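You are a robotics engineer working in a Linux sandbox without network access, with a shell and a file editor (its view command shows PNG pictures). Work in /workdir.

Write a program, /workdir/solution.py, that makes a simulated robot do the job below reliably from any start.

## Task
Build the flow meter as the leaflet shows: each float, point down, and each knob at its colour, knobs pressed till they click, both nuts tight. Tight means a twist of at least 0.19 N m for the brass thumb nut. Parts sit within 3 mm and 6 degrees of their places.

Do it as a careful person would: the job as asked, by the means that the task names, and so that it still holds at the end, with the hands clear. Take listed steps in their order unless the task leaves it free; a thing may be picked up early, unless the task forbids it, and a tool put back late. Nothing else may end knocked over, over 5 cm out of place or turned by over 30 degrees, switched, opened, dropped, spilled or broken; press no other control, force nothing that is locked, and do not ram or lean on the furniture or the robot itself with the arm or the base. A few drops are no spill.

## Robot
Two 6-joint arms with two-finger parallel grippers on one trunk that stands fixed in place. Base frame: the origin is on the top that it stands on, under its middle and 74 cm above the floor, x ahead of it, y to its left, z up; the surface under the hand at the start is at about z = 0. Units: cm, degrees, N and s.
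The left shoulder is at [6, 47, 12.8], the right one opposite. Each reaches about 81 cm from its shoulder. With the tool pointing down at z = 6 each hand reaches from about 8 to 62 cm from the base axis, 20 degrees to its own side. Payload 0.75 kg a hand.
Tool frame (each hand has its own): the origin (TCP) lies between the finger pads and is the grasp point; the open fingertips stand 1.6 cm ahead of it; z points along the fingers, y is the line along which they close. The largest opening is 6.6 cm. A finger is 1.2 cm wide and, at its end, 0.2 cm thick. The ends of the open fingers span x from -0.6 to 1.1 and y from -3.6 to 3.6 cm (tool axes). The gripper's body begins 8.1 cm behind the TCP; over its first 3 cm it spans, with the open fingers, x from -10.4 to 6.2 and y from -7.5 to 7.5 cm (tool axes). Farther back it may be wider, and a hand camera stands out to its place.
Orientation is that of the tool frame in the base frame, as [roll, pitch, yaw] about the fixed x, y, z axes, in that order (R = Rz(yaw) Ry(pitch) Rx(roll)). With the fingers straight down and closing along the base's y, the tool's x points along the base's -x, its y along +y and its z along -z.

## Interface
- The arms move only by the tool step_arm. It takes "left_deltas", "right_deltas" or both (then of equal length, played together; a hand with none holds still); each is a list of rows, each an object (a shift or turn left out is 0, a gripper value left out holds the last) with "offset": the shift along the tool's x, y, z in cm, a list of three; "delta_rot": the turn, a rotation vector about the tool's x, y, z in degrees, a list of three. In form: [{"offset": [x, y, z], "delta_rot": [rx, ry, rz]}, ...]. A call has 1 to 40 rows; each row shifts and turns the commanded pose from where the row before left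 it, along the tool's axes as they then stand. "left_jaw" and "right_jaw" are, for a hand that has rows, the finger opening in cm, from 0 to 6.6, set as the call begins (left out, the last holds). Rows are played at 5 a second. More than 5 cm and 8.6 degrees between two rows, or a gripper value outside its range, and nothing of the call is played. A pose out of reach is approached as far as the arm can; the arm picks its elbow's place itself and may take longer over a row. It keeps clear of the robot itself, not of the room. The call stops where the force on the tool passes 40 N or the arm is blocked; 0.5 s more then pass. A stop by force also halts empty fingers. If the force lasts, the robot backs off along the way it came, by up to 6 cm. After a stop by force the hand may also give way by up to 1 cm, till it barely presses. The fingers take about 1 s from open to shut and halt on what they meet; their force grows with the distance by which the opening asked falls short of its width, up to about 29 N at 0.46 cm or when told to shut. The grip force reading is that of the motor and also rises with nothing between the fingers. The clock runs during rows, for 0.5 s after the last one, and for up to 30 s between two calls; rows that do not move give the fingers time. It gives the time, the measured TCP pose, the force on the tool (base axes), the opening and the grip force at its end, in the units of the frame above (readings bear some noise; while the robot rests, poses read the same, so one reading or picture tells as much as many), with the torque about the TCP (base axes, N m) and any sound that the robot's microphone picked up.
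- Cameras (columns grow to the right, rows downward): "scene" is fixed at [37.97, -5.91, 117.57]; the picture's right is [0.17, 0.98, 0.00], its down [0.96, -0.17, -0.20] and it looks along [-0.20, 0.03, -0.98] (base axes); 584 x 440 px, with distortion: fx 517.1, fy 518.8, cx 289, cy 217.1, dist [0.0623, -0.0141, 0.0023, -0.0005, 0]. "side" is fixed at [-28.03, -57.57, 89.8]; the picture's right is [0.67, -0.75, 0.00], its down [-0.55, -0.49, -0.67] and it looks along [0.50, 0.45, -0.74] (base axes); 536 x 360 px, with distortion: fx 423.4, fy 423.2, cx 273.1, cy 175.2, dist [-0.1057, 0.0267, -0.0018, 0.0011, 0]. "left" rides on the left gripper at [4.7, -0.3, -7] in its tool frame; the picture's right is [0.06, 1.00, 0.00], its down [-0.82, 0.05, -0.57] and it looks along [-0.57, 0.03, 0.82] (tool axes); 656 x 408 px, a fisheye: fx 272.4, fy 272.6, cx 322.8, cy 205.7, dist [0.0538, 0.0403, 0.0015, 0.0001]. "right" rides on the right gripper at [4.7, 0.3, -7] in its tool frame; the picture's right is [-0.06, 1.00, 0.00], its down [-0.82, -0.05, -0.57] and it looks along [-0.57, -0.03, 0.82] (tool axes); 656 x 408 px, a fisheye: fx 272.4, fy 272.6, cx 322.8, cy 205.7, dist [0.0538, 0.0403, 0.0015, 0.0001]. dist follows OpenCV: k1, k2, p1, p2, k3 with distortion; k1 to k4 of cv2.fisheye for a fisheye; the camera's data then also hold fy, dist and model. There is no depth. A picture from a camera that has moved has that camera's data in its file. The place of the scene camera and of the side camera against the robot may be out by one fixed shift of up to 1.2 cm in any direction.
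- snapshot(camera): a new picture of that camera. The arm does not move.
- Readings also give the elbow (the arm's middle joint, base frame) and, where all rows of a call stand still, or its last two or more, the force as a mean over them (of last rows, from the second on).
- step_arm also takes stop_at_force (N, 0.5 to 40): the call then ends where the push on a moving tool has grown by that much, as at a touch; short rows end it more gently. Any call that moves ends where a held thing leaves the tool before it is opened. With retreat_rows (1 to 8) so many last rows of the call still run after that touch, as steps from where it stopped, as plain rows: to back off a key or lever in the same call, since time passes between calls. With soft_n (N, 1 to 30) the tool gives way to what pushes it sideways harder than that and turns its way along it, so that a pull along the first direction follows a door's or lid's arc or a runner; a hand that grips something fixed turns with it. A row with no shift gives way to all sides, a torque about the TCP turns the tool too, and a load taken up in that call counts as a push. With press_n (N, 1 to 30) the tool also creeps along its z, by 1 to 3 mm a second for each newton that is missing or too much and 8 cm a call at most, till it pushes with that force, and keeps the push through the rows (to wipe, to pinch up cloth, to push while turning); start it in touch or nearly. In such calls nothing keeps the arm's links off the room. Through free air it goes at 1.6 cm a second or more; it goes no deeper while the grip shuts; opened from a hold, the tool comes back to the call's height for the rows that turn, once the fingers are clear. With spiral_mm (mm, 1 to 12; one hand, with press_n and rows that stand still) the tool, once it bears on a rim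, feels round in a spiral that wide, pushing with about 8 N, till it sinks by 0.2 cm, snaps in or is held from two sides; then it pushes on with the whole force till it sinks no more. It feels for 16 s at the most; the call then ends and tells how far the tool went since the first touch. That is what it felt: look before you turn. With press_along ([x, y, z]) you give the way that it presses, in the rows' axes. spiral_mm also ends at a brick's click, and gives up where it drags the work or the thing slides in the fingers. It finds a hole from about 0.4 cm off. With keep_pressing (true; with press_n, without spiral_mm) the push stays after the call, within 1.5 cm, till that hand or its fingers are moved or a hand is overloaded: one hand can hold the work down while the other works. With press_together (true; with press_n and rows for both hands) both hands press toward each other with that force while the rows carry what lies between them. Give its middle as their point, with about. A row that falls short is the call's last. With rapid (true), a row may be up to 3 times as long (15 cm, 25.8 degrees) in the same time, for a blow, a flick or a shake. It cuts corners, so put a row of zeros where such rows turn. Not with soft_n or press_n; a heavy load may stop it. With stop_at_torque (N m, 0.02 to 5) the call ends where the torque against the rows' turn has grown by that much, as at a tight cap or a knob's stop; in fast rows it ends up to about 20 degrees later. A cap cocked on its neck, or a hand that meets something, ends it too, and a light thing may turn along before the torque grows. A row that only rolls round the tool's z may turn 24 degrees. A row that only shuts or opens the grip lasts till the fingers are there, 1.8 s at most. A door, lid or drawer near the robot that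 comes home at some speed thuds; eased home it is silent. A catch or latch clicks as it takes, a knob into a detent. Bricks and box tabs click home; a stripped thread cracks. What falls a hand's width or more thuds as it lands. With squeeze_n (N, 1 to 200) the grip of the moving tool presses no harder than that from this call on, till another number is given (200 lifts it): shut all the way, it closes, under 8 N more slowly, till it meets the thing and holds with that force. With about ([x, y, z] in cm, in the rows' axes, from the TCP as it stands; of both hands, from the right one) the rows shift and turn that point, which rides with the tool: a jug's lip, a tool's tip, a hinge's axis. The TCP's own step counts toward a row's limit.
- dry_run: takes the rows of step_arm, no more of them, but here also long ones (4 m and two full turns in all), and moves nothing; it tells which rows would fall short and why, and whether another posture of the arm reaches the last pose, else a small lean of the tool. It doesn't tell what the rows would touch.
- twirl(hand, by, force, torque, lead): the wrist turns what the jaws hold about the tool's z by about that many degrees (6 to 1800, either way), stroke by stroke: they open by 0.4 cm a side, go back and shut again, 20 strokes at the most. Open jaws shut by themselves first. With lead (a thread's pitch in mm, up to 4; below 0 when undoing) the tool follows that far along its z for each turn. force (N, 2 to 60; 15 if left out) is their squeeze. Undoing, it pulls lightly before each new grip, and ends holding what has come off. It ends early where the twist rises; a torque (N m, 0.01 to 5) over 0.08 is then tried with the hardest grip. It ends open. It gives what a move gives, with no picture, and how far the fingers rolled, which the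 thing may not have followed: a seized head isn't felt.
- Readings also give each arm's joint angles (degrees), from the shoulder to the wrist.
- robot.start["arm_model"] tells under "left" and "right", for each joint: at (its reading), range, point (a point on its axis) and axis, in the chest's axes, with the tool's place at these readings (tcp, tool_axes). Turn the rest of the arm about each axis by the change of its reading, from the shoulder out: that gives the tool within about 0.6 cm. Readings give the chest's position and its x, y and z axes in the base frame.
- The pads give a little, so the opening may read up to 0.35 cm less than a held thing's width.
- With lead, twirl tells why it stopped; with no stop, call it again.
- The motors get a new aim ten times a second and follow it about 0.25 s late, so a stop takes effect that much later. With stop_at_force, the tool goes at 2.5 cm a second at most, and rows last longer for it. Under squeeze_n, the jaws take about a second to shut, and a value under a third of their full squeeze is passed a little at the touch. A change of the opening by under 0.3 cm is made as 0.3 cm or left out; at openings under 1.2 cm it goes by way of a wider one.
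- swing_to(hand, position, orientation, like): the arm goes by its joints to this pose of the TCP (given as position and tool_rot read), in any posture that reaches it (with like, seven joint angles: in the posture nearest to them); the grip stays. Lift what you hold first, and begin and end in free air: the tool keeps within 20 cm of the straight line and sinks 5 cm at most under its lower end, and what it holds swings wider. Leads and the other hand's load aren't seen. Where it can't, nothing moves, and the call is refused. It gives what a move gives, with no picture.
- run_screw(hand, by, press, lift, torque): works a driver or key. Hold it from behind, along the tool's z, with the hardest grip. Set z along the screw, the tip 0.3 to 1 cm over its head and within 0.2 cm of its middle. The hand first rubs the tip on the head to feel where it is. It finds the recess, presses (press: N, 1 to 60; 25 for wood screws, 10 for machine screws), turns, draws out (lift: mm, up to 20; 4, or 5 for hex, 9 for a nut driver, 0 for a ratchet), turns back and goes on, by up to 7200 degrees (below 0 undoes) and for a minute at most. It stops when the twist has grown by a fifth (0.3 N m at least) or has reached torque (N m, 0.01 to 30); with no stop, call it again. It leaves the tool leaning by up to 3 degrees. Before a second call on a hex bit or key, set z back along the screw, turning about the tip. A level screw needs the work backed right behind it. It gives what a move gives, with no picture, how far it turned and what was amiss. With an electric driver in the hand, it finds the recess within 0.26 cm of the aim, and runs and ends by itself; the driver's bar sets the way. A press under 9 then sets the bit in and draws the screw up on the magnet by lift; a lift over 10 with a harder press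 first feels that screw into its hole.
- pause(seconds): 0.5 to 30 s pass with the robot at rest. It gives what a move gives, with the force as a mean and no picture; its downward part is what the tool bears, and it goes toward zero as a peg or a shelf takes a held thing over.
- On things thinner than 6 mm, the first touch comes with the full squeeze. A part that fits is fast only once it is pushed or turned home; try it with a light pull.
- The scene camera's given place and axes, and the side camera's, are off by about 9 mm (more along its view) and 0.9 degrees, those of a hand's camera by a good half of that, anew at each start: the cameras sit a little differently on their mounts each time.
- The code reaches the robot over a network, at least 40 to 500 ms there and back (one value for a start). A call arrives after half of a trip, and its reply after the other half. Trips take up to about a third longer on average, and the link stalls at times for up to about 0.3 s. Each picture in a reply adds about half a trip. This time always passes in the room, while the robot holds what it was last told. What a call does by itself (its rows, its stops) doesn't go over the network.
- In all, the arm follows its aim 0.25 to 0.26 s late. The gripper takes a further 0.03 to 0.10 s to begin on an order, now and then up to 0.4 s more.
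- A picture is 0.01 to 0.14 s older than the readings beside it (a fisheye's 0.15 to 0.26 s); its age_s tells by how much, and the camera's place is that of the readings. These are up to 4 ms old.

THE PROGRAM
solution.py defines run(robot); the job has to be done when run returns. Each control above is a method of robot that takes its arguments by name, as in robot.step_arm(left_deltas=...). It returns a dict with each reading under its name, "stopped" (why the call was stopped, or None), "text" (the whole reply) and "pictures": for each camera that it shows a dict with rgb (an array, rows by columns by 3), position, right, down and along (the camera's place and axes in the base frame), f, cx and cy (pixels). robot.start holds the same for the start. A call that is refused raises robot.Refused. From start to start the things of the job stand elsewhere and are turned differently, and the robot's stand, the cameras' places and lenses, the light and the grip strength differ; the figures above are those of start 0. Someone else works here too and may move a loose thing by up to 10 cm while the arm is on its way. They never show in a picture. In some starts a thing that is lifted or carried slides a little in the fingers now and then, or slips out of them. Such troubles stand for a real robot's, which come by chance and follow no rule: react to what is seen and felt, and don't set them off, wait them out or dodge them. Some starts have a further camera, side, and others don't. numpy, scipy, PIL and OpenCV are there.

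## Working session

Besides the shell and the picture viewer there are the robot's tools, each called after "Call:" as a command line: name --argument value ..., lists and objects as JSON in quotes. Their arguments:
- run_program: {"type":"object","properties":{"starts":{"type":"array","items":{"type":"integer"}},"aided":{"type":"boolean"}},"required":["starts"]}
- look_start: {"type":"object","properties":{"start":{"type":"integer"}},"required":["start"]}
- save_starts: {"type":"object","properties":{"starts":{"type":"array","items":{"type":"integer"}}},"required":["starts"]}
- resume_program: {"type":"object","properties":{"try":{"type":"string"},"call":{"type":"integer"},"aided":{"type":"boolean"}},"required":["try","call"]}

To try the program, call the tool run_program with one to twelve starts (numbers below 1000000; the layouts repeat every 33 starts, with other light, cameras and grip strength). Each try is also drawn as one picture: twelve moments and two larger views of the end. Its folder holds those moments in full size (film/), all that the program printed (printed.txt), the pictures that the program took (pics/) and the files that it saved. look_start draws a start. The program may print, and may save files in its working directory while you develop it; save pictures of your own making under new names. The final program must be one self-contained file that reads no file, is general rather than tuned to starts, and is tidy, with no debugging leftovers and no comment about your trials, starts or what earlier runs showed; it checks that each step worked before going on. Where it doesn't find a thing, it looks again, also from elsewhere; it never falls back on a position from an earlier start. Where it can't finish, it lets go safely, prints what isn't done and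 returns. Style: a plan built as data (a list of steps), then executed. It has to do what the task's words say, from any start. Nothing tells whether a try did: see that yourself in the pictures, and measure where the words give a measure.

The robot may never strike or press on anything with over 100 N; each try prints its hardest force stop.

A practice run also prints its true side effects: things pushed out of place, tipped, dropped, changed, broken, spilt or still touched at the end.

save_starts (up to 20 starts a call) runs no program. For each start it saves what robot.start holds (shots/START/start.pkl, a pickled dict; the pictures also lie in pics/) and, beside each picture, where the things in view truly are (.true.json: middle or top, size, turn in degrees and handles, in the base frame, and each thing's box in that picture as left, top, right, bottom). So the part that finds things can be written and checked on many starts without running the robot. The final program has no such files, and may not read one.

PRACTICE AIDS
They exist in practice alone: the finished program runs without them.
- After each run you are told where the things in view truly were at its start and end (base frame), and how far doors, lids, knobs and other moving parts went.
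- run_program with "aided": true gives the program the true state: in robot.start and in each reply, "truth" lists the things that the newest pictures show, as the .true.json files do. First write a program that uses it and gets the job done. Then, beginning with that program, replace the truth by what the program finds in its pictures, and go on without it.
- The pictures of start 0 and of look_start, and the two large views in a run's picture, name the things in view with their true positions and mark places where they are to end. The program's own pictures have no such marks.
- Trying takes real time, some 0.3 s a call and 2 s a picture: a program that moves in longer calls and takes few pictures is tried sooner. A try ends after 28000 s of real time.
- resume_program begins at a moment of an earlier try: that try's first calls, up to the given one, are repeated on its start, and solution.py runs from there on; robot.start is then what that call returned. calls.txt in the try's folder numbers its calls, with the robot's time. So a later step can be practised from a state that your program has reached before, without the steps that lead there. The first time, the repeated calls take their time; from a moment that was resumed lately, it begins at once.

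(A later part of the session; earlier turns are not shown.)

View /workdir/tmp/o.png

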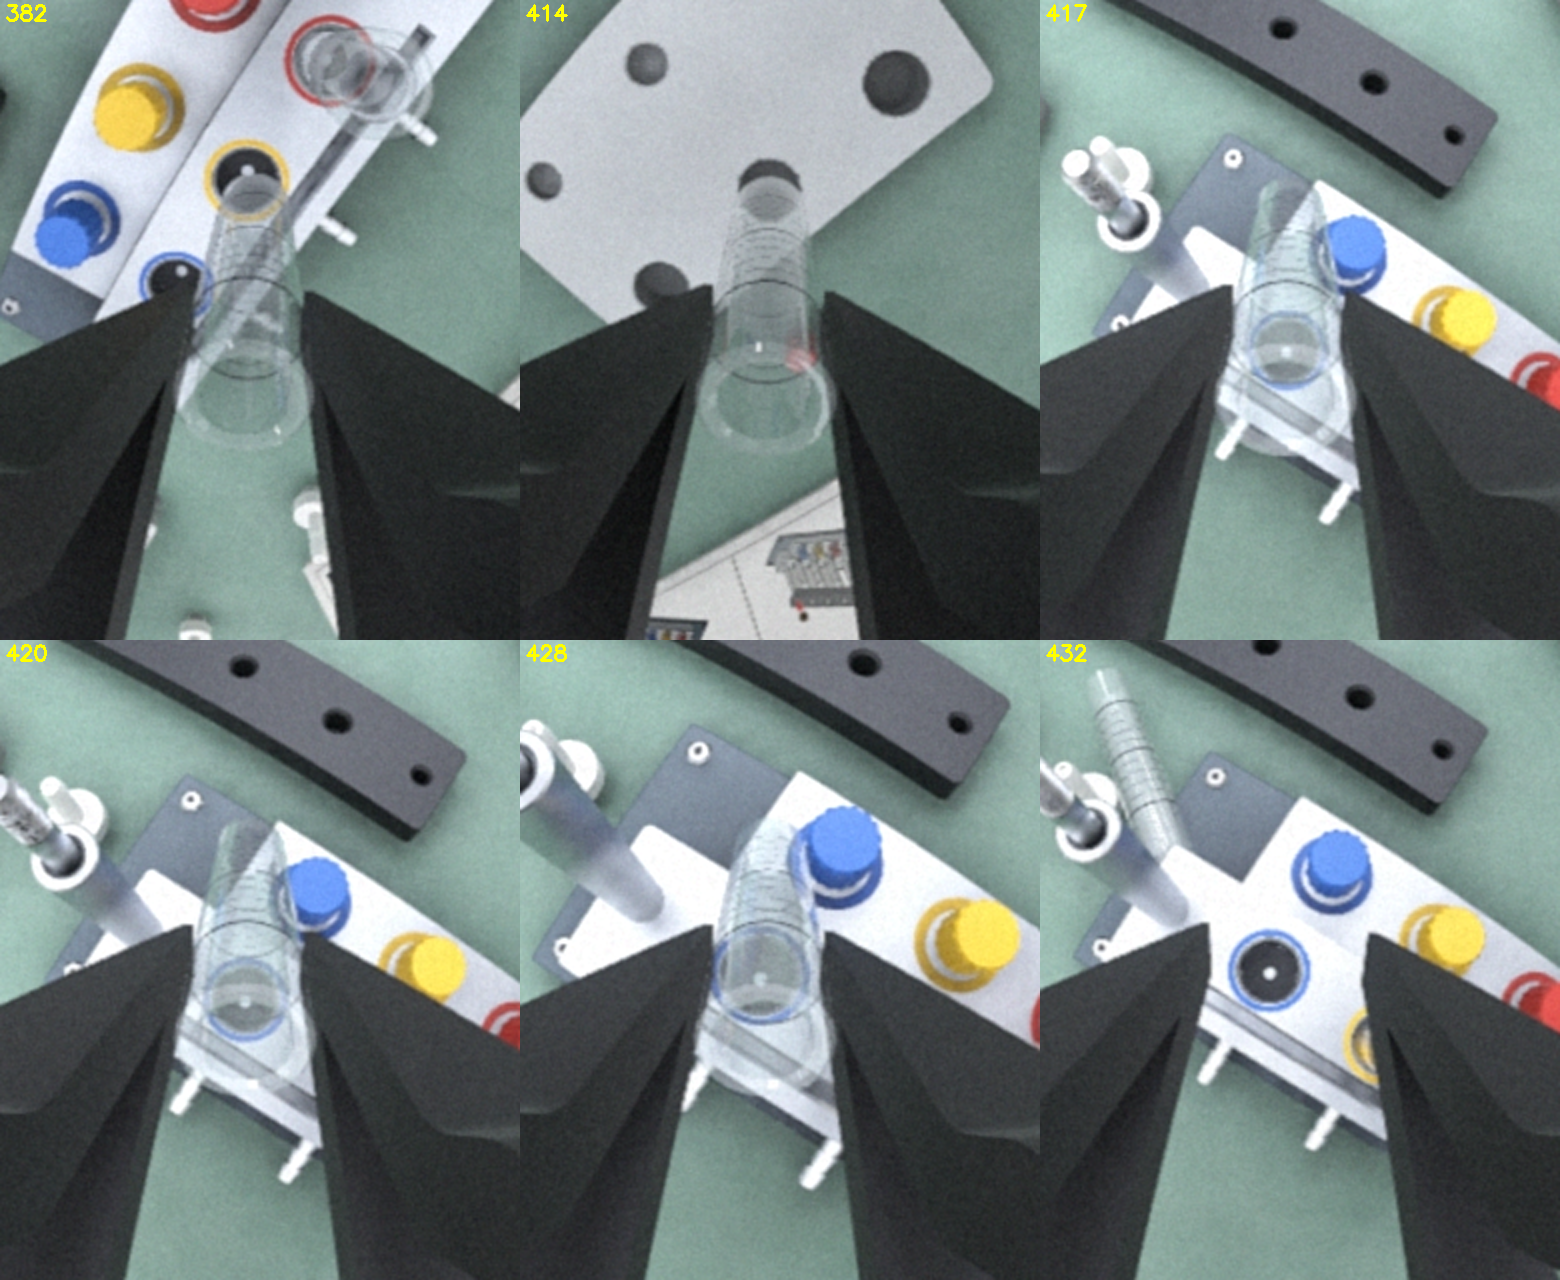

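```bash
cd /workdir && cat src/25_view.py src/35_shapes.py; cat tmp/ends2.py | head -30; cat devlib.py build.py tmp/head.py tmp/dv.py
```

```text
# ---------------------------------------------------------------- pictures

class View:
    """One picture, with the arm that carried the camera, if any."""

    def __init__(self, picture, arm=None):
        self.lens, self.arm = picture, arm
        self.rgb = picture["rgb"]
        self.given, self.known = camera_pose(picture), (None, None)
        if arm:
            self.read_joints, self.opening = arm.joints - arm.offsets, arm.opening

    @cached_property
    def grain(self):
        """The covariance of the colours' slope from pixel to pixel where the picture is plain."""
        image = cv2.blur(cv2.GaussianBlur(self.rgb.astype(np.float32), (0, 0), 0.65), (1, 3))
        slopes = np.gradient(image, axis=1)[::3, ::3][self.rgb[::3, ::3, 1] > 60]
        size = norm(slopes, axis=1)
        return np.cov(slopes[size < 2.5 * np.median(size)].T)

    @cached_property
    def blurred(self):
        return cv2.GaussianBlur(self.rgb, (0, 0), 1.0)

    @property
    def tool(self):
        if self.known[0] is not self.arm.offsets:
            self.known = self.arm.offsets, self.arm.tool_at(self.read_joints + self.arm.offsets)
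        return self.known[1]

    @property
    def camera(self):
        return self.tool @ self.arm.mount if self.arm else self.given

    def pixels(self, points):
        """Where points, given in the camera's frame, lie in the picture."""
        x, y, z = np.moveaxis(points, -1, 0)
        k = [float(value) for value in self.lens["dist"]]
        if self.lens["model"] == "fisheye":
            r = np.hypot(x, y) + 1e-9
            t = np.minimum(np.arctan2(r, z), 1.7)
            scale = t * (1 + t * t * (k[0] + t * t * (k[1] + t * t * (k[2] + t * t * k[3])))) / r
            a, b = x * scale, y * scale
        else:
            x, y = np.clip(x / np.maximum(z, 1e-3), -1.2, 1.2), np.clip(y / np.maximum(z, 1e-3), -1.2, 1.2)
            r2 = x * x + y * y
            scale = np.polyval([k[4], k[1], k[0], 1], r2)
            a = x * scale + 2 * k[2] * x * y + k[3] * (r2 + 2 * x * x)
            b = y * scale + 2 * k[3] * x * y + k[2] * (r2 + 2 * y * y)
        return np.stack([self.lens["f"] * a + self.lens["cx"], self.lens["fy"] * b + self.lens["cy"]], -1)

    def project(self, points):
        return self.pixels(apply(inverse(self.camera), points))

    def within(self, uv, border=4):
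        """Whether pixels lie in the picture and, for a fisheye, in its lit circle."""
        height, width = self.rgb.shape[:2]
        u, v = np.moveaxis(uv, -1, 0)
        inside = (u > border) & (u < width - 1 - border) & (v > border) & (v < height - 1 - border)
        if self.lens["model"] == "fisheye":
            inside &= np.hypot(u - self.lens["cx"], v - self.lens["cy"]) < 1.12 * self.lens["f"]
        return inside

    def behind_fingers(self, points, margin):
        """Whether the arm's own fingers hide points given in the camera's frame."""
        far = norm(points, axis=-1, keepdims=True)
        steps = np.minimum(np.arange(2.0, 13.0, 0.2), far - 0.15)
        x, y, z = np.moveaxis(apply(self.arm.mount, (points / far)[..., None, :] * steps[..., None]), -1, 0)
        low, high, inner, outer = finger_section(z)
        y = np.abs(y) - self.opening / 2
        return ((z < FINGERTIP + margin) & (x > low - margin) & (x < high + margin)
                & (y > inner - margin) & (y < outer + margin)).any(-1)


def nearest_views(views, point, count):
    """The views that show a point largest and most centrally."""
    def drawback(view):
        ray = apply(inverse(view.camera), point)
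        blocked = not view.within(view.pixels(ray), 12) or view.behind_fingers(ray[None], 0.1)[0]
        return norm(ray) * (2 - unit(ray)[2]) + 100 * blocked

    return sorted(views, key=drawback)[:count]


def sample(image, uv, how=cv2.INTER_LINEAR):
    """The image's values at pixels of any shape."""
    rows = uv.astype(np.float32).reshape(-1, uv.shape[-2], 2)
    values = cv2.remap(image, rows, None, how, borderMode=cv2.BORDER_REPLICATE)
    return values.reshape(uv.shape[:-1] + image.shape[2:])


# ---------------------------------------------------------------- the things

# Weights of red, green and blue whose sum is higher inside an edge than outside; ANY takes any contrast.
ANY = np.zeros(3)
BRIGHT = np.array([0.3, 0.4, 0.3])
GREY = np.array([0.8, -1.4, 0.6])
PAINTS = {"red": np.array([1, -0.7, -0.3]), "yellow": np.array([0.5, 0.5, -1]), "blue": np.array([-0.8, -0.2, 1])}


def ring(x, y, z, radius, paint, count=20):
    """Samples of an edge, in rows of point, tangent, outward direction and paint."""
    out = turn(Z, (np.arange(count) + 0.5) * 360 / count) @ X
    return np.hstack([(x, y, z) + radius * out, np.cross(Z, out), out, np.tile(paint, (count, 1))])


def band(z, radius, count):
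    """Samples of both edges of a thin dark line round a turned part."""
    edges = [ring(0, 0, z + 0.04 * side, radius, -BRIGHT, count) for side in (1, -1)]
    edges[0][:, 6:9], edges[1][:, 6:9] = Z, -Z
    return np.vstack(edges)


def line(a, b, outward, paint, count):
    along = np.subtract(b, a)
    points = a + along * (np.arange(count)[:, None] + 0.5) / count
    return np.hstack([points, np.tile([*unit(along), *outward, *paint], (count, 1))])


def rectangle(x0, x1, y0, y1, z, paint, corner=0.3, spacing=0.7):
    across, along = int((x1 - x0) / spacing) + 1, int((y1 - y0) / spacing) + 1
    return np.vstack(
        [line((x, y0 + corner, z), (x, y1 - corner, z), s * X, paint, along) for x, s in ((x0, -1), (x1, 1))]
        + [line((x0 + corner, y, z), (x1 - corner, y, z), s * Y, paint, across) for y, s in ((y0, -1), (y1, 1))])


@dataclass(eq=False)
class Shape:
    """What a thing fills, and the edges that show it.

    A part also has a paint that sets its outline off, a tint by which it is
    searched for, and holds: the points at which the pads may take it. Its
    clarity tells how well its edges show from afar. A turned part has a
    profile of (z, radius) points; the others are blocks.
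    """
    name: str
    solids: list
    edges: np.ndarray = field(default_factory=lambda: np.zeros((0, 12)))
    paint: np.ndarray = None
    tint: str = None
    holds: tuple = ()
    profile: np.ndarray = None
    is_clear: bool = False
    clarity: float = 1.0

    @property
    def height(self):
        return max(solid[2] + solid[5] for solid in self.solids)

    @property
    def width(self):
        return 2 * max(solid[3] for solid in self.solids)

    @property
    def is_round(self):
        return self.profile is not None

    @property
    def middle(self):
        return self.height / 2 * Z

    @property
    def is_reversible(self):
        """Whether it is a plain rod, of which either end may be the top."""
        return self.is_round and len(self.profile) == 2

    def flipped(self, where):
        return where @ pose(self.height * Z, turn(X, 180))

    @cached_property
    def lying(self):
        """The poses in which the part can rest on its side, with its middle over the origin."""
        z, r = self.profile.T if self.is_round else ((0, self.height), (self.width / 2,) * 2)
        corners = np.float32([*zip(z, r), *zip(z, np.negative(r))])
        hull = cv2.convexHull(corners)[:, 0]
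        poses = []
        for a, b in zip(hull, np.roll(hull, -1, 0)):
            axial, radial = unit(b - a)[::-1] * [1, -1]
            if norm(b - a) > 0.8 and radial > 0.5:
                R = turn(Y, np.degrees(np.arccos(-axial)))
                poses.append(pose(-(R @ self.middle) * [1, 1, 0] + (axial * a[0] + radial * a[1]) * Z, R))
        return poses

    def outline(self, eye):
        """The edge samples that face an eye at this point of the thing's frame."""
        edges = self.edges
        if not self.is_clear:
            edges = edges[~hidden(Solids([(pose(), self.solids)]), edges[:, :3], eye, -0.04)]
        if self.paint is None:
            return edges
        if self.is_round and abs(unit(eye - self.middle)[2]) < 0.45:  # the rings on its ends are seen edge on
            edges = edges[edges[:, 8] != 0]
        if not self.is_round:
            return np.vstack([edges, self.block_edges(eye)])
        rim = self.silhouette(eye)
        beside = rim[:, :3] + 0.08 * rim[:, 6:9]
        ray = beside[:, None] + unit(beside - eye)[:, None] * np.arange(-5, 5, 0.1)[:, None]
        radius = np.interp(ray[..., 2], *self.profile.T, left=-1, right=-1)
        return np.vstack([edges, rim[~(norm(ray[..., :2], axis=-1) < radius).any(1)]])

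    def block_edges(self, eye):
        middle, half, axes = np.array(self.solids[0][:3]), np.array(self.solids[0][3:6]), np.eye(3)
        rows = [np.zeros((0, 12))]
        for a, b in itertools.combinations(range(3), 2):
            along = max(half[3 - a - b] - 0.4, 0.05) * axes[3 - a - b]
            for s, t in itertools.product((1, -1), repeat=2):
                faces_seen = int(s * (eye - middle)[a] > half[a]) + int(t * (eye - middle)[b] > half[b])
                if faces_seen == 1 or faces_seen and self.paint is ANY:
                    out = s * axes[a] + t * axes[b]
                    corner = middle + half * out
                    rows.append(line(corner - along, corner + along, out, self.paint, int(4 * along.max()) + 1))
        return np.vstack(rows)

    def silhouette(self, eye):
        z, r = np.vstack([(self.profile[0, 0], 0), self.profile, (self.profile[-1, 0], 0)]).T
        normals = unit(np.stack([np.diff(z), -np.diff(r)], -1))
        bearing, far = np.degrees(np.arctan2(eye[1], eye[0])), np.hypot(*eye[:2]) + 1e-6
        rows = []
        for k, (radial, axial) in enumerate(normals):
            cosine = (r[k] - axial * (eye[2] - z[k]) / max(radial, 1e-9)) / far
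            if radial > 0.1 and abs(cosine) < 1:
                for side in (1, -1):
                    out = turn(Z, bearing + side * np.degrees(np.arccos(cosine))) @ X
                    rows.append(line(r[k] * out + z[k] * Z, r[k + 1] * out + z[k + 1] * Z, radial * out + axial * Z,
                                     self.paint, int(3.5 * (z[k + 1] - z[k]) ** 0.8) + 1))
            if k:
                corner = ring(0, 0, z[k], r[k], self.paint, int(10 + 22 * r[k]))
                faces = [n[0] * corner[:, 6:9] + n[1] * Z for n in normals[k - 1:k + 1]]
                facing = [(face * (eye - corner[:, :3])).sum(1) for face in faces]
                corner[:, 6:9] = unit(faces[0] * np.abs(facing[1])[:, None] + faces[1] * np.abs(facing[0])[:, None])
                rows.append(corner[facing[0] * facing[1] < 0])
        return np.vstack(rows)


def hidden(solids, points, eye, margin):
    """Whether solids, grown by the margin, stand between the points and the eye."""
    if not len(points):
        return np.zeros(0, bool)
    steps = np.append(np.arange(0.3 + 3 * max(margin, 0), 6, 0.25), np.arange(6, 22, 0.45))
    ray = eye - points
    steps = np.minimum(steps, norm(ray, axis=1, keepdims=True))
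    return (solids.distance(points[:, None] + unit(ray)[:, None] * steps[..., None], 1.0) < margin).any(1)


def turned(name, profile, paint, tint, holds, edges=(), **traits):
    walls = zip(profile, profile[1:])
    solids = [post(0, 0, max(r0, r1), z0, z1) for (z0, r0), (z1, r1) in walls if z1 > z0]
    edges = np.vstack([np.zeros((0, 12)), *edges])
    return Shape(name, solids, edges, paint, tint, tuple((0, 0, z) for z in holds), np.array(profile, float), **traits)


@dataclass(eq=False)
class Thing:
    shape: Shape
    pose: np.ndarray
    state: str = "fixed"  # or, of a part: racked, loose, held, released (on its seat, unchecked), placed, missing

    @property
    def middle(self):
        return apply(self.pose, self.shape.middle)


def solids_of(things):
    return Solids([(thing.pose, thing.shape.solids) for thing in things])
import sys,glob,re,json,cv2,numpy as np
sys.path.insert(0,'/workdir')
import core
POS={(32,0):[0,3,4,14,17,22,28,30],(32,10):[1,2,7,9,11,12,15,18,19,21,24,25,31,32],(32,5):[5,26],(32,-5):[6],(22,0):[8],(27,15):[10],(27,5):[13],(27,10):[16],(22,5):[20],(32,-10):[23],(27,0):[27],(32,15):[29]}
M={k:p for p,ks in POS.items() for k in ks}
def pics(r):
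    for p in sorted(glob.glob(r+'/pics/*.png'),key=lambda f:int(re.match(r'\d+',f.split('/')[-1]).group())):
        if p.endswith(('left.png','right.png')):
            d=json.load(open(p[:-4]+'.json')); d['rgb']=np.zeros((408,656,3),np.uint8); yield p,core.View(d)
def crop(p,v,pt,half,size,label):
    im=cv2.imread(p); u=v.project(pt); far=np.linalg.norm(v.given[:3,3]-pt); h=max(int(272*half/far),25)
    up=v.project(pt+[0,0,1])-u; ang=np.degrees(np.arctan2(up[0],-up[1])) if half>4 else 0
    A=cv2.getRotationMatrix2D(tuple(map(float,u)),ang,size/2/h); A[:,2]+=np.array([size/2]*2)-u
    o=cv2.warpAffine(im,A,(size,size),flags=cv2.INTER_CUBIC); cv2.putText(o,label,(3,14),0,0.45,(0,255,255),1); return o
mode=sys.argv[2]; ims=[]
for r in sorted(glob.glob('runs/%s_*'%sys.argv[1])):
    k=int(r.split('start')[1])
    if sys.argv[3:] and str(k) not in sys.argv[3:]: continue
    m=np.array([*M[k%33],0.]); L=list(pics(r))
    if mode=='front':
        pt=m+[0,0,4.5]; c=[]
        for i,(p,v) in enumerate(L):
            d=v.given[:3,3]-pt; loc=core.apply(core.inverse(v.given),pt); u=v.project(pt)
            if d[0]<-0.45*np.linalg.norm(d) and loc[2]>0 and 90<u[0]<560 and 25<u[1]<215 and np.linalg.norm(d)<40: c.append((p,v))
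        for p,v in c[-3:]: ims.append(crop(p,v,pt,9,380,'%d %s/%s'%(k,p.split('/')[-1][:-4],L[-1][0].split('/')[-1][:4])))
    else:
        for y in (8.6,-8.6):
            pt=m+[0,y,14.2]; c=[(p,v) for p,v in L if np.linalg.norm(v.given[:3,3]-pt)<16 and np.linalg.norm(core.apply(v.given,[0,0,0])[:2]-pt[:2])<7 and v.given[2,2]<-0.7]
            p,v=c[-1]; ims.append(crop(p,v,pt,3,200,'%d %s'%(k,p.split('/')[-1][:-4])))
n=3 if mode=='front' else 6
"""dev only: records all robot calls so that a run can be looked into afterwards"""
import pickle, traceback, sys, time, numpy as np
class Recorder:
    def __init__(s,robot):
        s._r=robot; s.start=robot.start; s.Refused=robot.Refused; s.n=0; s._f=open('calls.pkl','wb'); pickle.dump(robot.start,s._f); s.last=robot.start; s.base=0; s.truth=robot.start.get('truth')
    def __getattr__(s,name):
        def call(**kw):
            s.n+=1
            try: r=getattr(s._r,name)(**kw)
            except s.Refused as e: pickle.dump((name,kw,str(e)),s._f); s._f.flush(); raise
            pickle.dump((name,kw,r),s._f); s._f.flush(); s.last=r if 'time_s' in r else s.last; s.truth=r.get('truth'); return r
        return call
    def __reduce__(s): return (type(None),())
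def load(path):
    f=open(path+'/calls.pkl','rb'); st=pickle.load(f); out=[]
    while True:
        try: out.append(pickle.load(f))
        except (EOFError,pickle.UnpicklingError): return st,out
class Replay:
    class Refused(Exception): pass
    class End(BaseException): pass
    def __init__(s,path,stop=None): s.start,s.calls=load(path); s.n=0; s.stop=stop or len(s.calls); s.last=s.start
    def __getattr__(s,name):
        def call(**kw):
            if s.n>=s.stop: raise s.End()
            nm,k,r=s.calls[s.n]; s.n+=1
            if nm!=name: raise s.End(f'diverged at {s.n}: {name} for {nm}')
            if isinstance(r,str): raise s.Refused(r)
            s.last=r; return r
        return call
    def __reduce__(s): return (type(None),())
def guarded(f,*a):
    try: return f(*a)
    except Exception:
        t=traceback.format_exc(); open('error.txt','w').write(t); print('CRASH',' | '.join(l.strip() for l in t.splitlines()[-7:] if not set(l.strip())<=set('^~ ')))
def save_state(bench,extra=None):
    import core
    r=bench.robot; n=r.n+getattr(r,'base',0); t=r.last['time_s']
    names={id(v):v.name for v in shapes_of(core)}
    class P(pickle.Pickler):
        def persistent_id(s,o): return names.get(id(o))
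    with open('state_%.1f.pkl'%t,'wb') as f: P(f).dump((bench,extra,n))
    print('[state call %d t %.0f]'%(n,t))
def shapes_of(core):
    L=[v for v in vars(core).values() if isinstance(v,core.Shape)]
    return L+list(core.KNOBS.values())+list(core.FLOATS.values())
def read_state(path,robot=None):
    import core
    names={v.name:v for v in shapes_of(core)}
    class U(pickle.Unpickler):
        def persistent_load(s,k): return names[k]
    bench,extra,n=U(open(path,'rb')).load(); bench.robot=robot
    for a in bench.arms: a.robot=robot
    if robot is not None: robot.base=n
    return bench,extra
def resume_state(robot):
    import glob,os,re
    t=robot.start['time_s']
    if t<1: return None
    k=re.search(r'start(\d+)',os.getcwd()).group(1); best=None
    for f in sorted(glob.glob('/workdir/runs/*_start%s/state_*.pkl'%k)):
        if abs(float(f.split('state_')[1][:-4])-t)<1.5:
            b,e=read_state(f,robot); d=max(np.abs(np.array(robot.start[a.side+'_position'])-a.reading[:3,3]).max() for a in b.arms)
            if best is None or d<=best[0]: best=(d,f)
    print('resumed',best); b,e=read_state(best[1],robot)
    for a in b.arms: a.read(robot.start)
    return b,e

def dev_run(G,robot):
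    """runs the program of globals G with a recorder, a log file with the truth beside estimates, and saved states"""
    import types,os,re,glob
    rec=Recorder(robot); f=open('log.txt','w'); B=[]; t0=time.time(); ns=types.SimpleNamespace(**G)
    def log(text,part=None,where=None):
        if part is not None and B and B[0].meter is not None:
            m=B[0].meter.pose[:3,3]; off=m-np.array([round((m[0]-2)/5)*5+2,round(m[1]/5)*5,0]); c=G['apply'](where,part.shape.middle)-off*[1,1,0]
            w=part.shape.name.split(); T=[t for t in rec.truth or [] if all(x in t['name'] for x in w) and 'holder' not in t['name']]
            if T:
                t=min(T,key=lambda t:np.linalg.norm(c-t['centre'])); text+=' | err %s tilt %.0f/%s'%(np.round(c-t['centre'],2),G['tilt_of'](where),t.get('tilt'))
        f.write('%4d %5.0f %s\n'%(rec.n+rec.base,rec.last['time_s'],text)); f.flush()
    G['log']=log
    names={v.name:v for v in shapes_of(ns)}; ids={id(v):k for k,v in names.items()}
    class P(pickle.Pickler):
        def persistent_id(s,o): return ids.get(id(o))
        def reducer_override(s,o):
            if isinstance(o,type) and G.get(o.__name__) is o: return (_cls,(o.__name__,))
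            return NotImplemented
    class U(pickle.Unpickler):
        def persistent_load(s,k): return names[k]
    _G.update(G)
    def carry_out(bench,step):
        k=[i for i,s in enumerate(G['PLAN']) if s is step][0]
        with open('state_%.1f.pkl'%rec.last['time_s'],'wb') as g: P(g).dump((bench,k,rec.n+rec.base))
        log('STEP %d real %.0f'%(k,time.time()-t0)); G['_carry_out'](bench,step)
    G['carry_out']=carry_out
    init=G['Bench'].__init__
    def init2(s,r): init(s,r); B.append(s)
    G['Bench'].__init__=init2
    def go():
        if robot.start['time_s']<1: return G['_run'](rec)
        k=re.search(r'start(\d+)',os.getcwd()).group(1); best=None
        for p in sorted(glob.glob('/workdir/runs/*_start%s/state_*.pkl'%k)):
            if abs(float(p.split('state_')[1][:-4])-robot.start['time_s'])<4:
                try: b,e,n=U(open(p,'rb')).load()
                except Exception: continue
                d=max(np.abs(np.array(robot.start[a.side+'_position'])-a.reading[:3,3]).max() for a in b.arms)
                if best is None or d<=best[0]: best=(d,p,b,e,n)
        d,p,b,e,rec.base=best; print('resumed',round(d,2),p[-30:]); b.robot=rec; B.append(b)
        for a in b.arms: a.robot=rec; a.read(robot.start)
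        if 'dev_main' in G: return G['dev_main'](b,e)
        for step in G['PLAN'][e:G.get('LAST',99)]: carry_out(b,step)
        [G["withdraw"](b,a) for a in b.arms]
    guarded(go); log('END real %.0f'%(time.time()-t0))
_G={}
def _cls(name): return _G[name]
def load_state(path):
    import core; _G.update(vars(core)); names={v.name:v for v in shapes_of(core)}
    class U(pickle.Unpickler):
        def persistent_load(s,k): return names[k]
    return U(open(path,'rb')).load()
import glob,sys,re
src=''.join(open(f).read() for f in sorted(glob.glob('/workdir/src/*.py')))
open('/workdir/core.py','w').write(src)
if 'dev' in sys.argv: open('/workdir/solution.py','w').write(src+'\n\n'+open('/workdir/tmp/tail.py').read())
if 'final' in sys.argv:
    src=re.sub(r'\n\ndef log\(.*\n.*\n','',src)
    src=re.sub(r'\n\ndef report\(.*\n(    .*\n)+','',src)
    src=re.sub(r' *for .*:\n *log\(.*\n(?! {8,})','',src)
    src=re.sub(r'(?m)^ *(log|report)\(.*\n','',src)
    compile(src,'solution.py','exec'); open('/workdir/solution.py','w').write(src)
import sys,pickle; sys.path.insert(0,'/workdir')
from core import *
from devlib import *
np.set_printoptions(precision=2,suppress=True,linewidth=200)
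def F(arm):
    r=arm.reply; ex=[l for l in r['text'].splitlines() if not l.startswith(('left','right','chest','time_s'))]
    return f"t {r['time_s']} F {r[arm.side+'_contact_force']} w {arm.opening} {ex or ''}"
def resync(arm,up=0):
    p=shifted(arm.reading,up*Z)
    r=arm.robot.swing_to(hand=arm.side,position=p[:3,3].tolist(),orientation=Rotation.from_matrix(p[:3,:3]).as_euler('xyz',degrees=True).tolist(),like=arm.reply[arm.side+'_joint angles'])
    arm.read(r); arm.command=p; print('resync',arm.reading[:3,3]-p[:3,3],F(arm))
def run(robot): guarded(main,Recorder(robot))
import sys,pickle,time; sys.path.insert(0,'/workdir'); sys.path.insert(0,'/workdir/tmp')
from core import *
import core; View.known=(None,None)
from devlib import *
from plot import *
np.set_printoptions(precision=2,suppress=True,linewidth=220)
class St:
    def __init__(s,st): s.start=st
def views_of(path):
    st,calls=load(path); A={h:Arm(St(st),h) for h in('left','right')}; V=[]
    for i,(n,kw,r) in enumerate(calls):
        if isinstance(r,str): continue
        if n=='snapshot':
            c=kw['camera']; v=View(r['pictures'][c],A.get(c)); v.call=i+1; v.truth=r.get('truth'); V.append(v)
        elif 'left_position' in r:
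            for a in A.values(): a.read(r)
    return st,A,V
def show(view,items,sc=2,crop=None,hiders=None,gamma=1,label=''):
    im=cv2.resize(np.uint8(255*(view.rgb[:,:,::-1]/255)**gamma),None,fx=sc,fy=sc,interpolation=cv2.INTER_CUBIC); allu=[]
    for (sh,wh),col in zip(items,[(255,0,255),(0,255,255),(255,255,0)]*20):
        e=visible_edges(sh,wh,view,hiders); uv=view.project(apply(wh,e[:,:3])); allu+=list(uv)
        for u in uv: cv2.circle(im,tuple(np.round(((u+.5)*sc-.5)*8).astype(int)),7,col,-1,cv2.LINE_AA,3)
    if crop:
        c=np.mean(allu,0) if allu else np.array(view.rgb.shape[1::-1])/2
        im=cv2.getRectSubPix(im,(int(crop[0]*sc),int(crop[1]*sc)),tuple(np.round(c*sc).tolist()))
    cv2.putText(im,label,(3,14),0,.5,(0,255,255)); return im
TRUTH={s:list(t.values()) if isinstance(t,dict) else t for s,t in pickle.load(open('/workdir/tmp/allt.pkl','rb')).items()}
def shape_fit(model,p,obs,sp,rounds=4,reaches=(4,2.5,1.6,1.6,1.6,1.6,1.6,1.6),own=True,verbose=True):
    """obs: list of groups [prior pose, spread, pose, [(view, world->cam matrix)...]]; model(p,view)->Shape"""
    p=np.array(p,float); p0=p.copy(); n=len(p)
    for rd in range(rounds):
        H=np.diag(1/np.square(sp)); g=H@(p0-p); keep=[]; rs=[]; ws=[]
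        for o in obs:
            JJ=[];rr=[];ww=[]
            for v,C in o[3]:
                tc=C@o[2]; eye=inverse(tc)[:3,3]
                def ed(q):
                    s=model(q,v); return s.edges if s.profile is None else np.vstack([s.edges,s.silhouette(eye)])
                E=ed(p); vis=model(p,v).outline(eye); m=(np.abs(E[:,None,:3]-vis[None,:,:3]).sum(-1)<1e-9).any(1)
                P=apply(tc,E[:,:3]); m&=v.within(v.pixels(P))&(P[:,2]>0)
                if own: m&=~v.behind_fingers(P,0.08)
                if len(o)>4 and o[4] is not None: m&=~hidden(o[4],apply(o[2],E[:,:3]),inverse(C)[:3,3],0.05)
                if m.sum()<5: continue
                e=E[m]; uv,nm=edge_pixels(e,tc,v); off,stg=find_edges(v,uv,nm,e[:,9:],reaches[rd])
                sl=1e3*((v.pixels(apply(tc,e[:,None,:3]+1e-3*np.eye(3)))-uv[:,None])*nm[:,None]).sum(-1)
                Jp=[]
                for i in range(n):
                    E2=ed(p+1e-5*np.eye(n)[i]); Jp.append(((E2[m,:3]-e[:,:3])*sl).sum(1)/1e-5 if len(E2)==len(E) else np.zeros(len(e)))
                JJ.append(np.c_[sl,np.radians(np.cross(e[:,:3],sl)),np.array(Jp).T]); rr.append(off); ww.append(stg/(1+(off/(.5*reaches[rd]))**2)**2)
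            if not JJ: continue
            J=np.vstack(JJ); r=np.concatenate(rr); w=np.concatenate(ww); rs.append(r); ws.append(w); N=J.T@(J*w[:,None]); b=J.T@(w*r)
            Pr=np.diag(1/np.square(np.maximum(o[1],1e-4))); A=N[:6,:6]+Pr; bb=b[:6]-Pr@twist_of(inverse(o[0])@o[2]); B=N[:6,6:]
            H=H+N[6:,6:]-B.T@np.linalg.solve(A,B); g=g+b[6:]-B.T@np.linalg.solve(A,bb); keep.append((o,A,B,bb))
        d=np.linalg.solve(H,g); p=p+d
        for o,A,B,bb in keep: o[2]=o[2]@twist(np.linalg.solve(A,bb-B@d))
        r=np.concatenate(rs); w=np.concatenate(ws)
    if verbose: print('rms',np.sqrt((w*r*r).sum()/w.sum()).round(3),'support',w.mean().round(2),'\np ',p.round(3).tolist(),'\nsd',(.3*np.sqrt(np.diag(np.linalg.inv(H)))).round(3).tolist())
    return p
def old_views(path):
    st,log=pickle.load(open(path+'/log.pkl','rb')); A={h:Arm(St(st),h) for h in('left','right')}; V=[]
    for l in log:
        if l[0]=='pic': A[l[1]].read(l[3]); V.append(View(l[2],A[l[1]]))
    return st,A,V
```

```bash
cd /workdir && cat src/60_bench.py src/65_survey.py; ls runs | awk -F_ '{print $1}' | uniq -c | tail -16; ls runs/036_start226 | head -20; cat runs/039_start357/pics/414_left.json
```

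```text
# ---------------------------------------------------------------- the bench

def furniture(arms):
    """The table, the camera's pole and the arms' eight-sided feet."""
    table = Shape("table", [block(-60, 120, -120, 120, -20, 0)])
    pole = Shape("pole", [post(0, 0, 5.8, 0, 7), post(0, 0, 3.8, 0, 20), post(0, 0, 2.6, 0, 90)])
    plate = Shape("foot plate", [block(-10.2, 10.2, -4.2, 4.2, 0, 1.5), block(-4.2, 4.2, -10.2, 10.2, 0, 1.5)])
    foot = Shape("foot", [post(0, 0, 7, 0, 8), post(0, 0, 6, 0, 17), block(-20, -6, -5.5, 5.5, 0, 8)])
    return [Thing(table, pose()), Thing(pole, pose())] + [
        Thing(shape, flat(*arm.shoulder[:2], 0, yaw)) for arm in arms for shape, yaw in ((plate, 0), (plate, 45), (foot, 0))]


UNEXPLORED = [Thing(Shape("parts", [block(12, 60, -40, 40, 0, 16.5)]), pose()),
              Thing(Shape("leaflet", [block(0, 10, -40, 50, 0, 32)]), pose((37, 0, 0), turn(Y, 28)))]


def unseen(arms):
    """What a travelling hand keeps clear of besides: whatever may stand on the mat, and the drums round the feet."""
    drums = [post(*arm.shoulder[:2], DRUM_RADIUS - 1.5, 0, DRUM_HEIGHT - 1.5) for arm in arms]
    return Thing(Shape("unseen things", [block(-10, 62, -64, 64, 0, 3), *drums]), pose())


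class Bench:
    """The two arms, and what is known of the things round them."""

    def __init__(self, robot):
        self.robot = robot
        self.arms = [Arm(robot, side) for side in ("left", "right")]
        self.fixed, self.unseen = furniture(self.arms), unseen(self.arms)
        self.things = list(UNEXPLORED)
        self.meter = None
        self.chance = np.random.default_rng(0)

    def other(self, arm):
        return self.arms[1 - self.arms.index(arm)]

    def look(self, arm):
        arm.rest()
        self.other(arm).read(arm.reply)
        return View(self.robot.snapshot(camera=arm.side)["pictures"][arm.side], arm)

    def standing(self, *left_out):
        return [thing for thing in self.things if thing.state not in ("held", "missing") and thing not in left_out]

    def held(self, *arms):
        return [Thing(arm.load.part.shape, arm.pose @ arm.load.pose) for arm in arms if arm.load]

    def space(self, arm, balls, left_out=(), idle=None, added=()):
        """The arm's room; idle gives the other arm's joint angles, if not those that it has now."""
        other = self.other(arm)
        middles, radii = arm_balls(other, other.joints if idle is None else idle, COARSE_HAND)
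        bulk = Thing(Shape("arm", [post(x, y, r, z - r, z + r) for (x, y, z), r in zip(middles, radii)]), pose())
        return Space(arm, solids_of([*self.fixed, bulk, *self.held(other), *self.standing(*left_out), *added]), balls)

    def balls(self, arm):
        """Balls in the tool's frame that fill the hand and what it holds."""
        held = [filling(arm.load.part.shape, arm.load.pose)] if arm.load else []
        return np.vstack([hand_balls(arm.opening), *held])

    def way(self, arm, goal, jaw=None):
        """A free way for the arm, with what it holds, to these joint angles; empty if there is none."""
        balls = self.balls(arm) if jaw is None else np.vstack([self.balls(arm), hand_balls(jaw)])
        return self.space(arm, balls, added=[self.unseen]).route(arm.joints, goal)

    def travel(self, arm, *goals, jaw=None):
        """Takes the arm to the first of these sets of joint angles to which it finds a way."""
        for goal in goals:
            way = self.way(arm, goal, jaw)
            if way:
                return arm.follow(way, jaw, eased=True)
        raise Trouble(f"the {arm.side} arm finds no free way")

    def park(self, arm):
        if np.abs(arm.joints - parked(arm)).max() > 4:
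            self.travel(arm, parked(arm), jaw=WIDE_OPEN)


def overhead(arm, inward, radius, height, lean=0):
    """Joint angles that hold the tool at a bearing and distance from the shoulder."""
    bearing = -inward * arm.outward
    place = arm.shoulder * [1, 1, 0] + radius * turn(Z, bearing) @ X + height * Z
    return arm.joints_for(pose(place, downward(bearing, lean)))


def parked(arm):
    return overhead(arm, -10, 24, 26)


# ---------------------------------------------------------------- the survey

# Bearing inward from the shoulder, distance from it, the tool's lean and the wrist's roll.
SURVEY = ((75, 27, 0, 150), (10, 27, 0, 150), (-12, 26, -15, 0), (-8, 36, 0, 0), (25, 35, 0, 0), (28, 26, -15, 0),
          (62, 26, -15, 0), (55, 39, 0, 0), (85, 36, 0, 0), (98, 26, -15, 0))


def sweep(bench, arm, unlike=0.0):
    """Pictures of the arm's side of the table, from the usual postures or from ones that much unlike them."""
    views = []
    for inward, radius, lean, roll in SURVEY + unlike * bench.chance.uniform(-1, 1, (len(SURVEY), 4)) * [8, 2, 5, 15]:
        bench.travel(arm, overhead(arm, inward, radius, 23, lean) + roll * arm.outward * ROLL, jaw=WIDE_OPEN)
        views.append(bench.look(arm))
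    return views


def postures_facing(arm, place, leans, distances):
    """Joint angles at which the hand's camera looks past the fingers at a place."""
    yaw, lean, far = grid(np.arange(-180, 180, 15.0), leans, distances)
    axes = downward(yaw, lean)
    ahead = arm.mount[:3, 3] + far[:, None] * [-0.21, 0, 0.98]
    options = arm.joints_for(pose(place - (axes @ ahead[..., None])[..., 0], axes))
    return options[arm.leeway(options) > 3]


def postures_round(bench, arm, place, count):
    """Free postures, as unlike each other as may be, for looking down at a place."""
    options = postures_facing(arm, place, np.arange(-20, 41, 10.0), [23.0, 27.0])
    options = options[np.abs(options[:, 3]) < 45]
    options = options[bench.space(arm, hand_balls(WIDE_OPEN)).clearance(options) > 2]
    if not len(options):
        return []
    scaled = options * [2, 1, 1, 1, 1, 0.4]
    chosen = [norm(scaled - np.median(scaled, 0), axis=1).argmin()]
    while len(chosen) < count:
        chosen.append(norm(scaled[:, None] - scaled[chosen], axis=-1).min(1).argmax())
    return sorted(options[chosen], key=lambda q: q[5])


def sight_meter(meter, views):
    """Sightings of the meter in those of the views that show it; the best sets its pose."""
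    fits = [(fit(METER, Map([view]).meter(), [view], play_of((0.4, 0.4, 1.2), 2.5), tries=1000), view) for view in views]
    fits = [(found, view) for found, view in fits if found.support > 0.65 and found.count > 80]
    if fits:
        best = max((found for found, _ in fits), key=lambda found: found.count).pose
        meter.pose = flat(*best[:2, 3], 0, yaw_of(best))
    return [sighting(view, meter, found) for found, view in fits]


def find_slab(survey, shape, tint):
    """A rack or the bar, or None."""
    spread = play_of((0.6, 0.6, 0.3), (1, 1, 3))
    best = best_of(fit(shape, guess, nearest_views(survey.views, guess[:3, 3], 1), spread, tries=600)
                   for guess in survey.slab(shape, tint))
    return Thing(shape, flat(*best.pose[:2, 3], 0, yaw_of(best.pose))) if best.support > 0.55 else None


def contents(rack):
    return [Thing(shape, rack.pose @ where, "racked") for shape, where in RACKED[rack.shape]]


def explore(bench, attempt):
    """Looks at the whole table, calibrates the arms, and finds the things."""
    for arm in sorted(bench.arms, key=lambda arm: -abs(arm.pose[1, 3])):
        bench.park(arm)
    meter, views, sightings = Thing(METER, None), [], []
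    for arm in bench.arms:
        swept = sweep(bench, arm, unlike=attempt > 0)
        arm.seen_mount = mount_from_fingers(arm, swept[2::2])
        sightings += sight_meter(meter, swept[6:])
        if meter.pose is None:
            raise Trouble("the meter's base is not to be seen")
        views += swept
        for q in postures_round(bench, arm, apply(meter.pose, (-1.5, 0, DECK)), 6):
            bench.travel(arm, q)
            views.append(bench.look(arm))
            sightings += sight_meter(meter, views[-1:])
        bench.park(arm)
    calibrate(bench.arms, sightings)

    survey = Map(views)
    leaflet = Thing(LEAFLET, survey.leaflet())
    survey.leave_out([Thing(METER_BLOCKS, meter.pose), leaflet])
    racks = [find_slab(survey, shape, "light") for shape in RACKED]
    if None in racks:
        raise Trouble("a rack is not to be seen")
    for rack in racks:
        for view in nearest_views(views, rack.middle, 8):
            found = fit(rack.shape, rack.pose, [view], play_of(0.4, 1.5), solids_of([meter, *contents(rack)]), 400)
            if found.support > 0.65 and found.count > 25:
                sightings.append(sighting(view, rack, found))
    calibrate(bench.arms, sightings)

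    bench.meter = meter
    missing = [Thing(shape, pose(), "missing") for shape in (BAR, *LOOSE)]
    bench.things = [meter, leaflet, *racks, *contents(racks[0]), *contents(racks[1]), *missing]
    take_stock(bench, survey, [])


def look_again(bench, attempt, seats):
    """Looks at the whole table anew, for things that have been moved or have fallen."""
    views = []
    for arm in bench.arms:
        bench.park(bench.other(arm))
        views += sweep(bench, arm, unlike=attempt > 1)
    survey = Map(views)
    survey.leave_out([Thing(METER_BLOCKS, bench.meter.pose), *(thing for thing in bench.things if thing.shape is LEAFLET)])
    for rack in (thing for thing in bench.things if thing.shape in RACKED):
        found = find_slab(survey, rack.shape, "light")
        if found and norm(twist_of(inverse(rack.pose) @ found.pose) / [0.5, 0.5, 0.5, 3, 3, 3]) > 1:
            move_rack(bench, rack, found.pose)
    take_stock(bench, survey, seats)


def take_stock(bench, survey, seats):
    """Finds the parts that are not known to be in a rack or in the meter; seats pairs shapes with poses to try."""
    sought = [part for part in bench.things if part.state in ("loose", "missing")]
    for part in sought:
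        part.state = "missing"
    survey.leave_out([*bench.fixed[2:], *(thing for thing in bench.standing(bench.meter) if thing.shape not in RACKED)])
    for bar in (part for part in sought if part.shape is BAR):
        found = find_slab(survey, BAR, "dark")
        if found:
            bar.pose, bar.state = found.pose, "loose"
            survey.leave_out([bar])
    racked = [thing for rack in bench.things if rack.shape in RACKED for thing in contents(rack)]
    for found in Finder(survey, [part for part in sought if part.shape is not BAR], bench.standing(), seats).find():
        part = next(part for part in sought if part.shape is found.shape and part.state == "missing")
        is_racked = any(thing.shape is found.shape and norm(thing.middle - found.middle) < 0.5 for thing in racked)
        part.pose, part.state = found.pose, "racked" if is_racked else "loose"
    for part in sought:
        log(f"stock {part.shape.name} {part.state} {part.middle} tilt {tilt_of(part.pose):.0f}", part, part.pose)
     12 024
      1 025
      1 026
      1 027
      4 028
      1 029
      1 030
      4 031
      1 032
     12 033
     12 034
     12 035
     12 036
     12 037
     12 038
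     12 039
calls.pkl
calls.txt
film
film.png
log.txt
pics
printed.txt
solution.py
state_1144.3.pkl
state_1322.2.pkl
state_226.5.pkl
state_301.3.pkl
state_353.8.pkl
state_404.5.pkl
state_456.9.pkl
state_497.6.pkl
state_547.7.pkl
state_591.0.pkl
state_632.1.pkl
state_671.0.pkl
{"position": [25.79, 30.45, 20.79], "right": [0.6041, 0.7967, -0.0179], "down": [0.668, -0.4939, 0.5566], "along": [0.4346, -0.3482, -0.8306], "f": 272.4, "cx": 322.8, "cy": 205.7, "fy": 272.6, "dist": [0.0538, 0.0403, 0.0015, 0.0001], "model": "fisheye", "age_s": 0.254}
```

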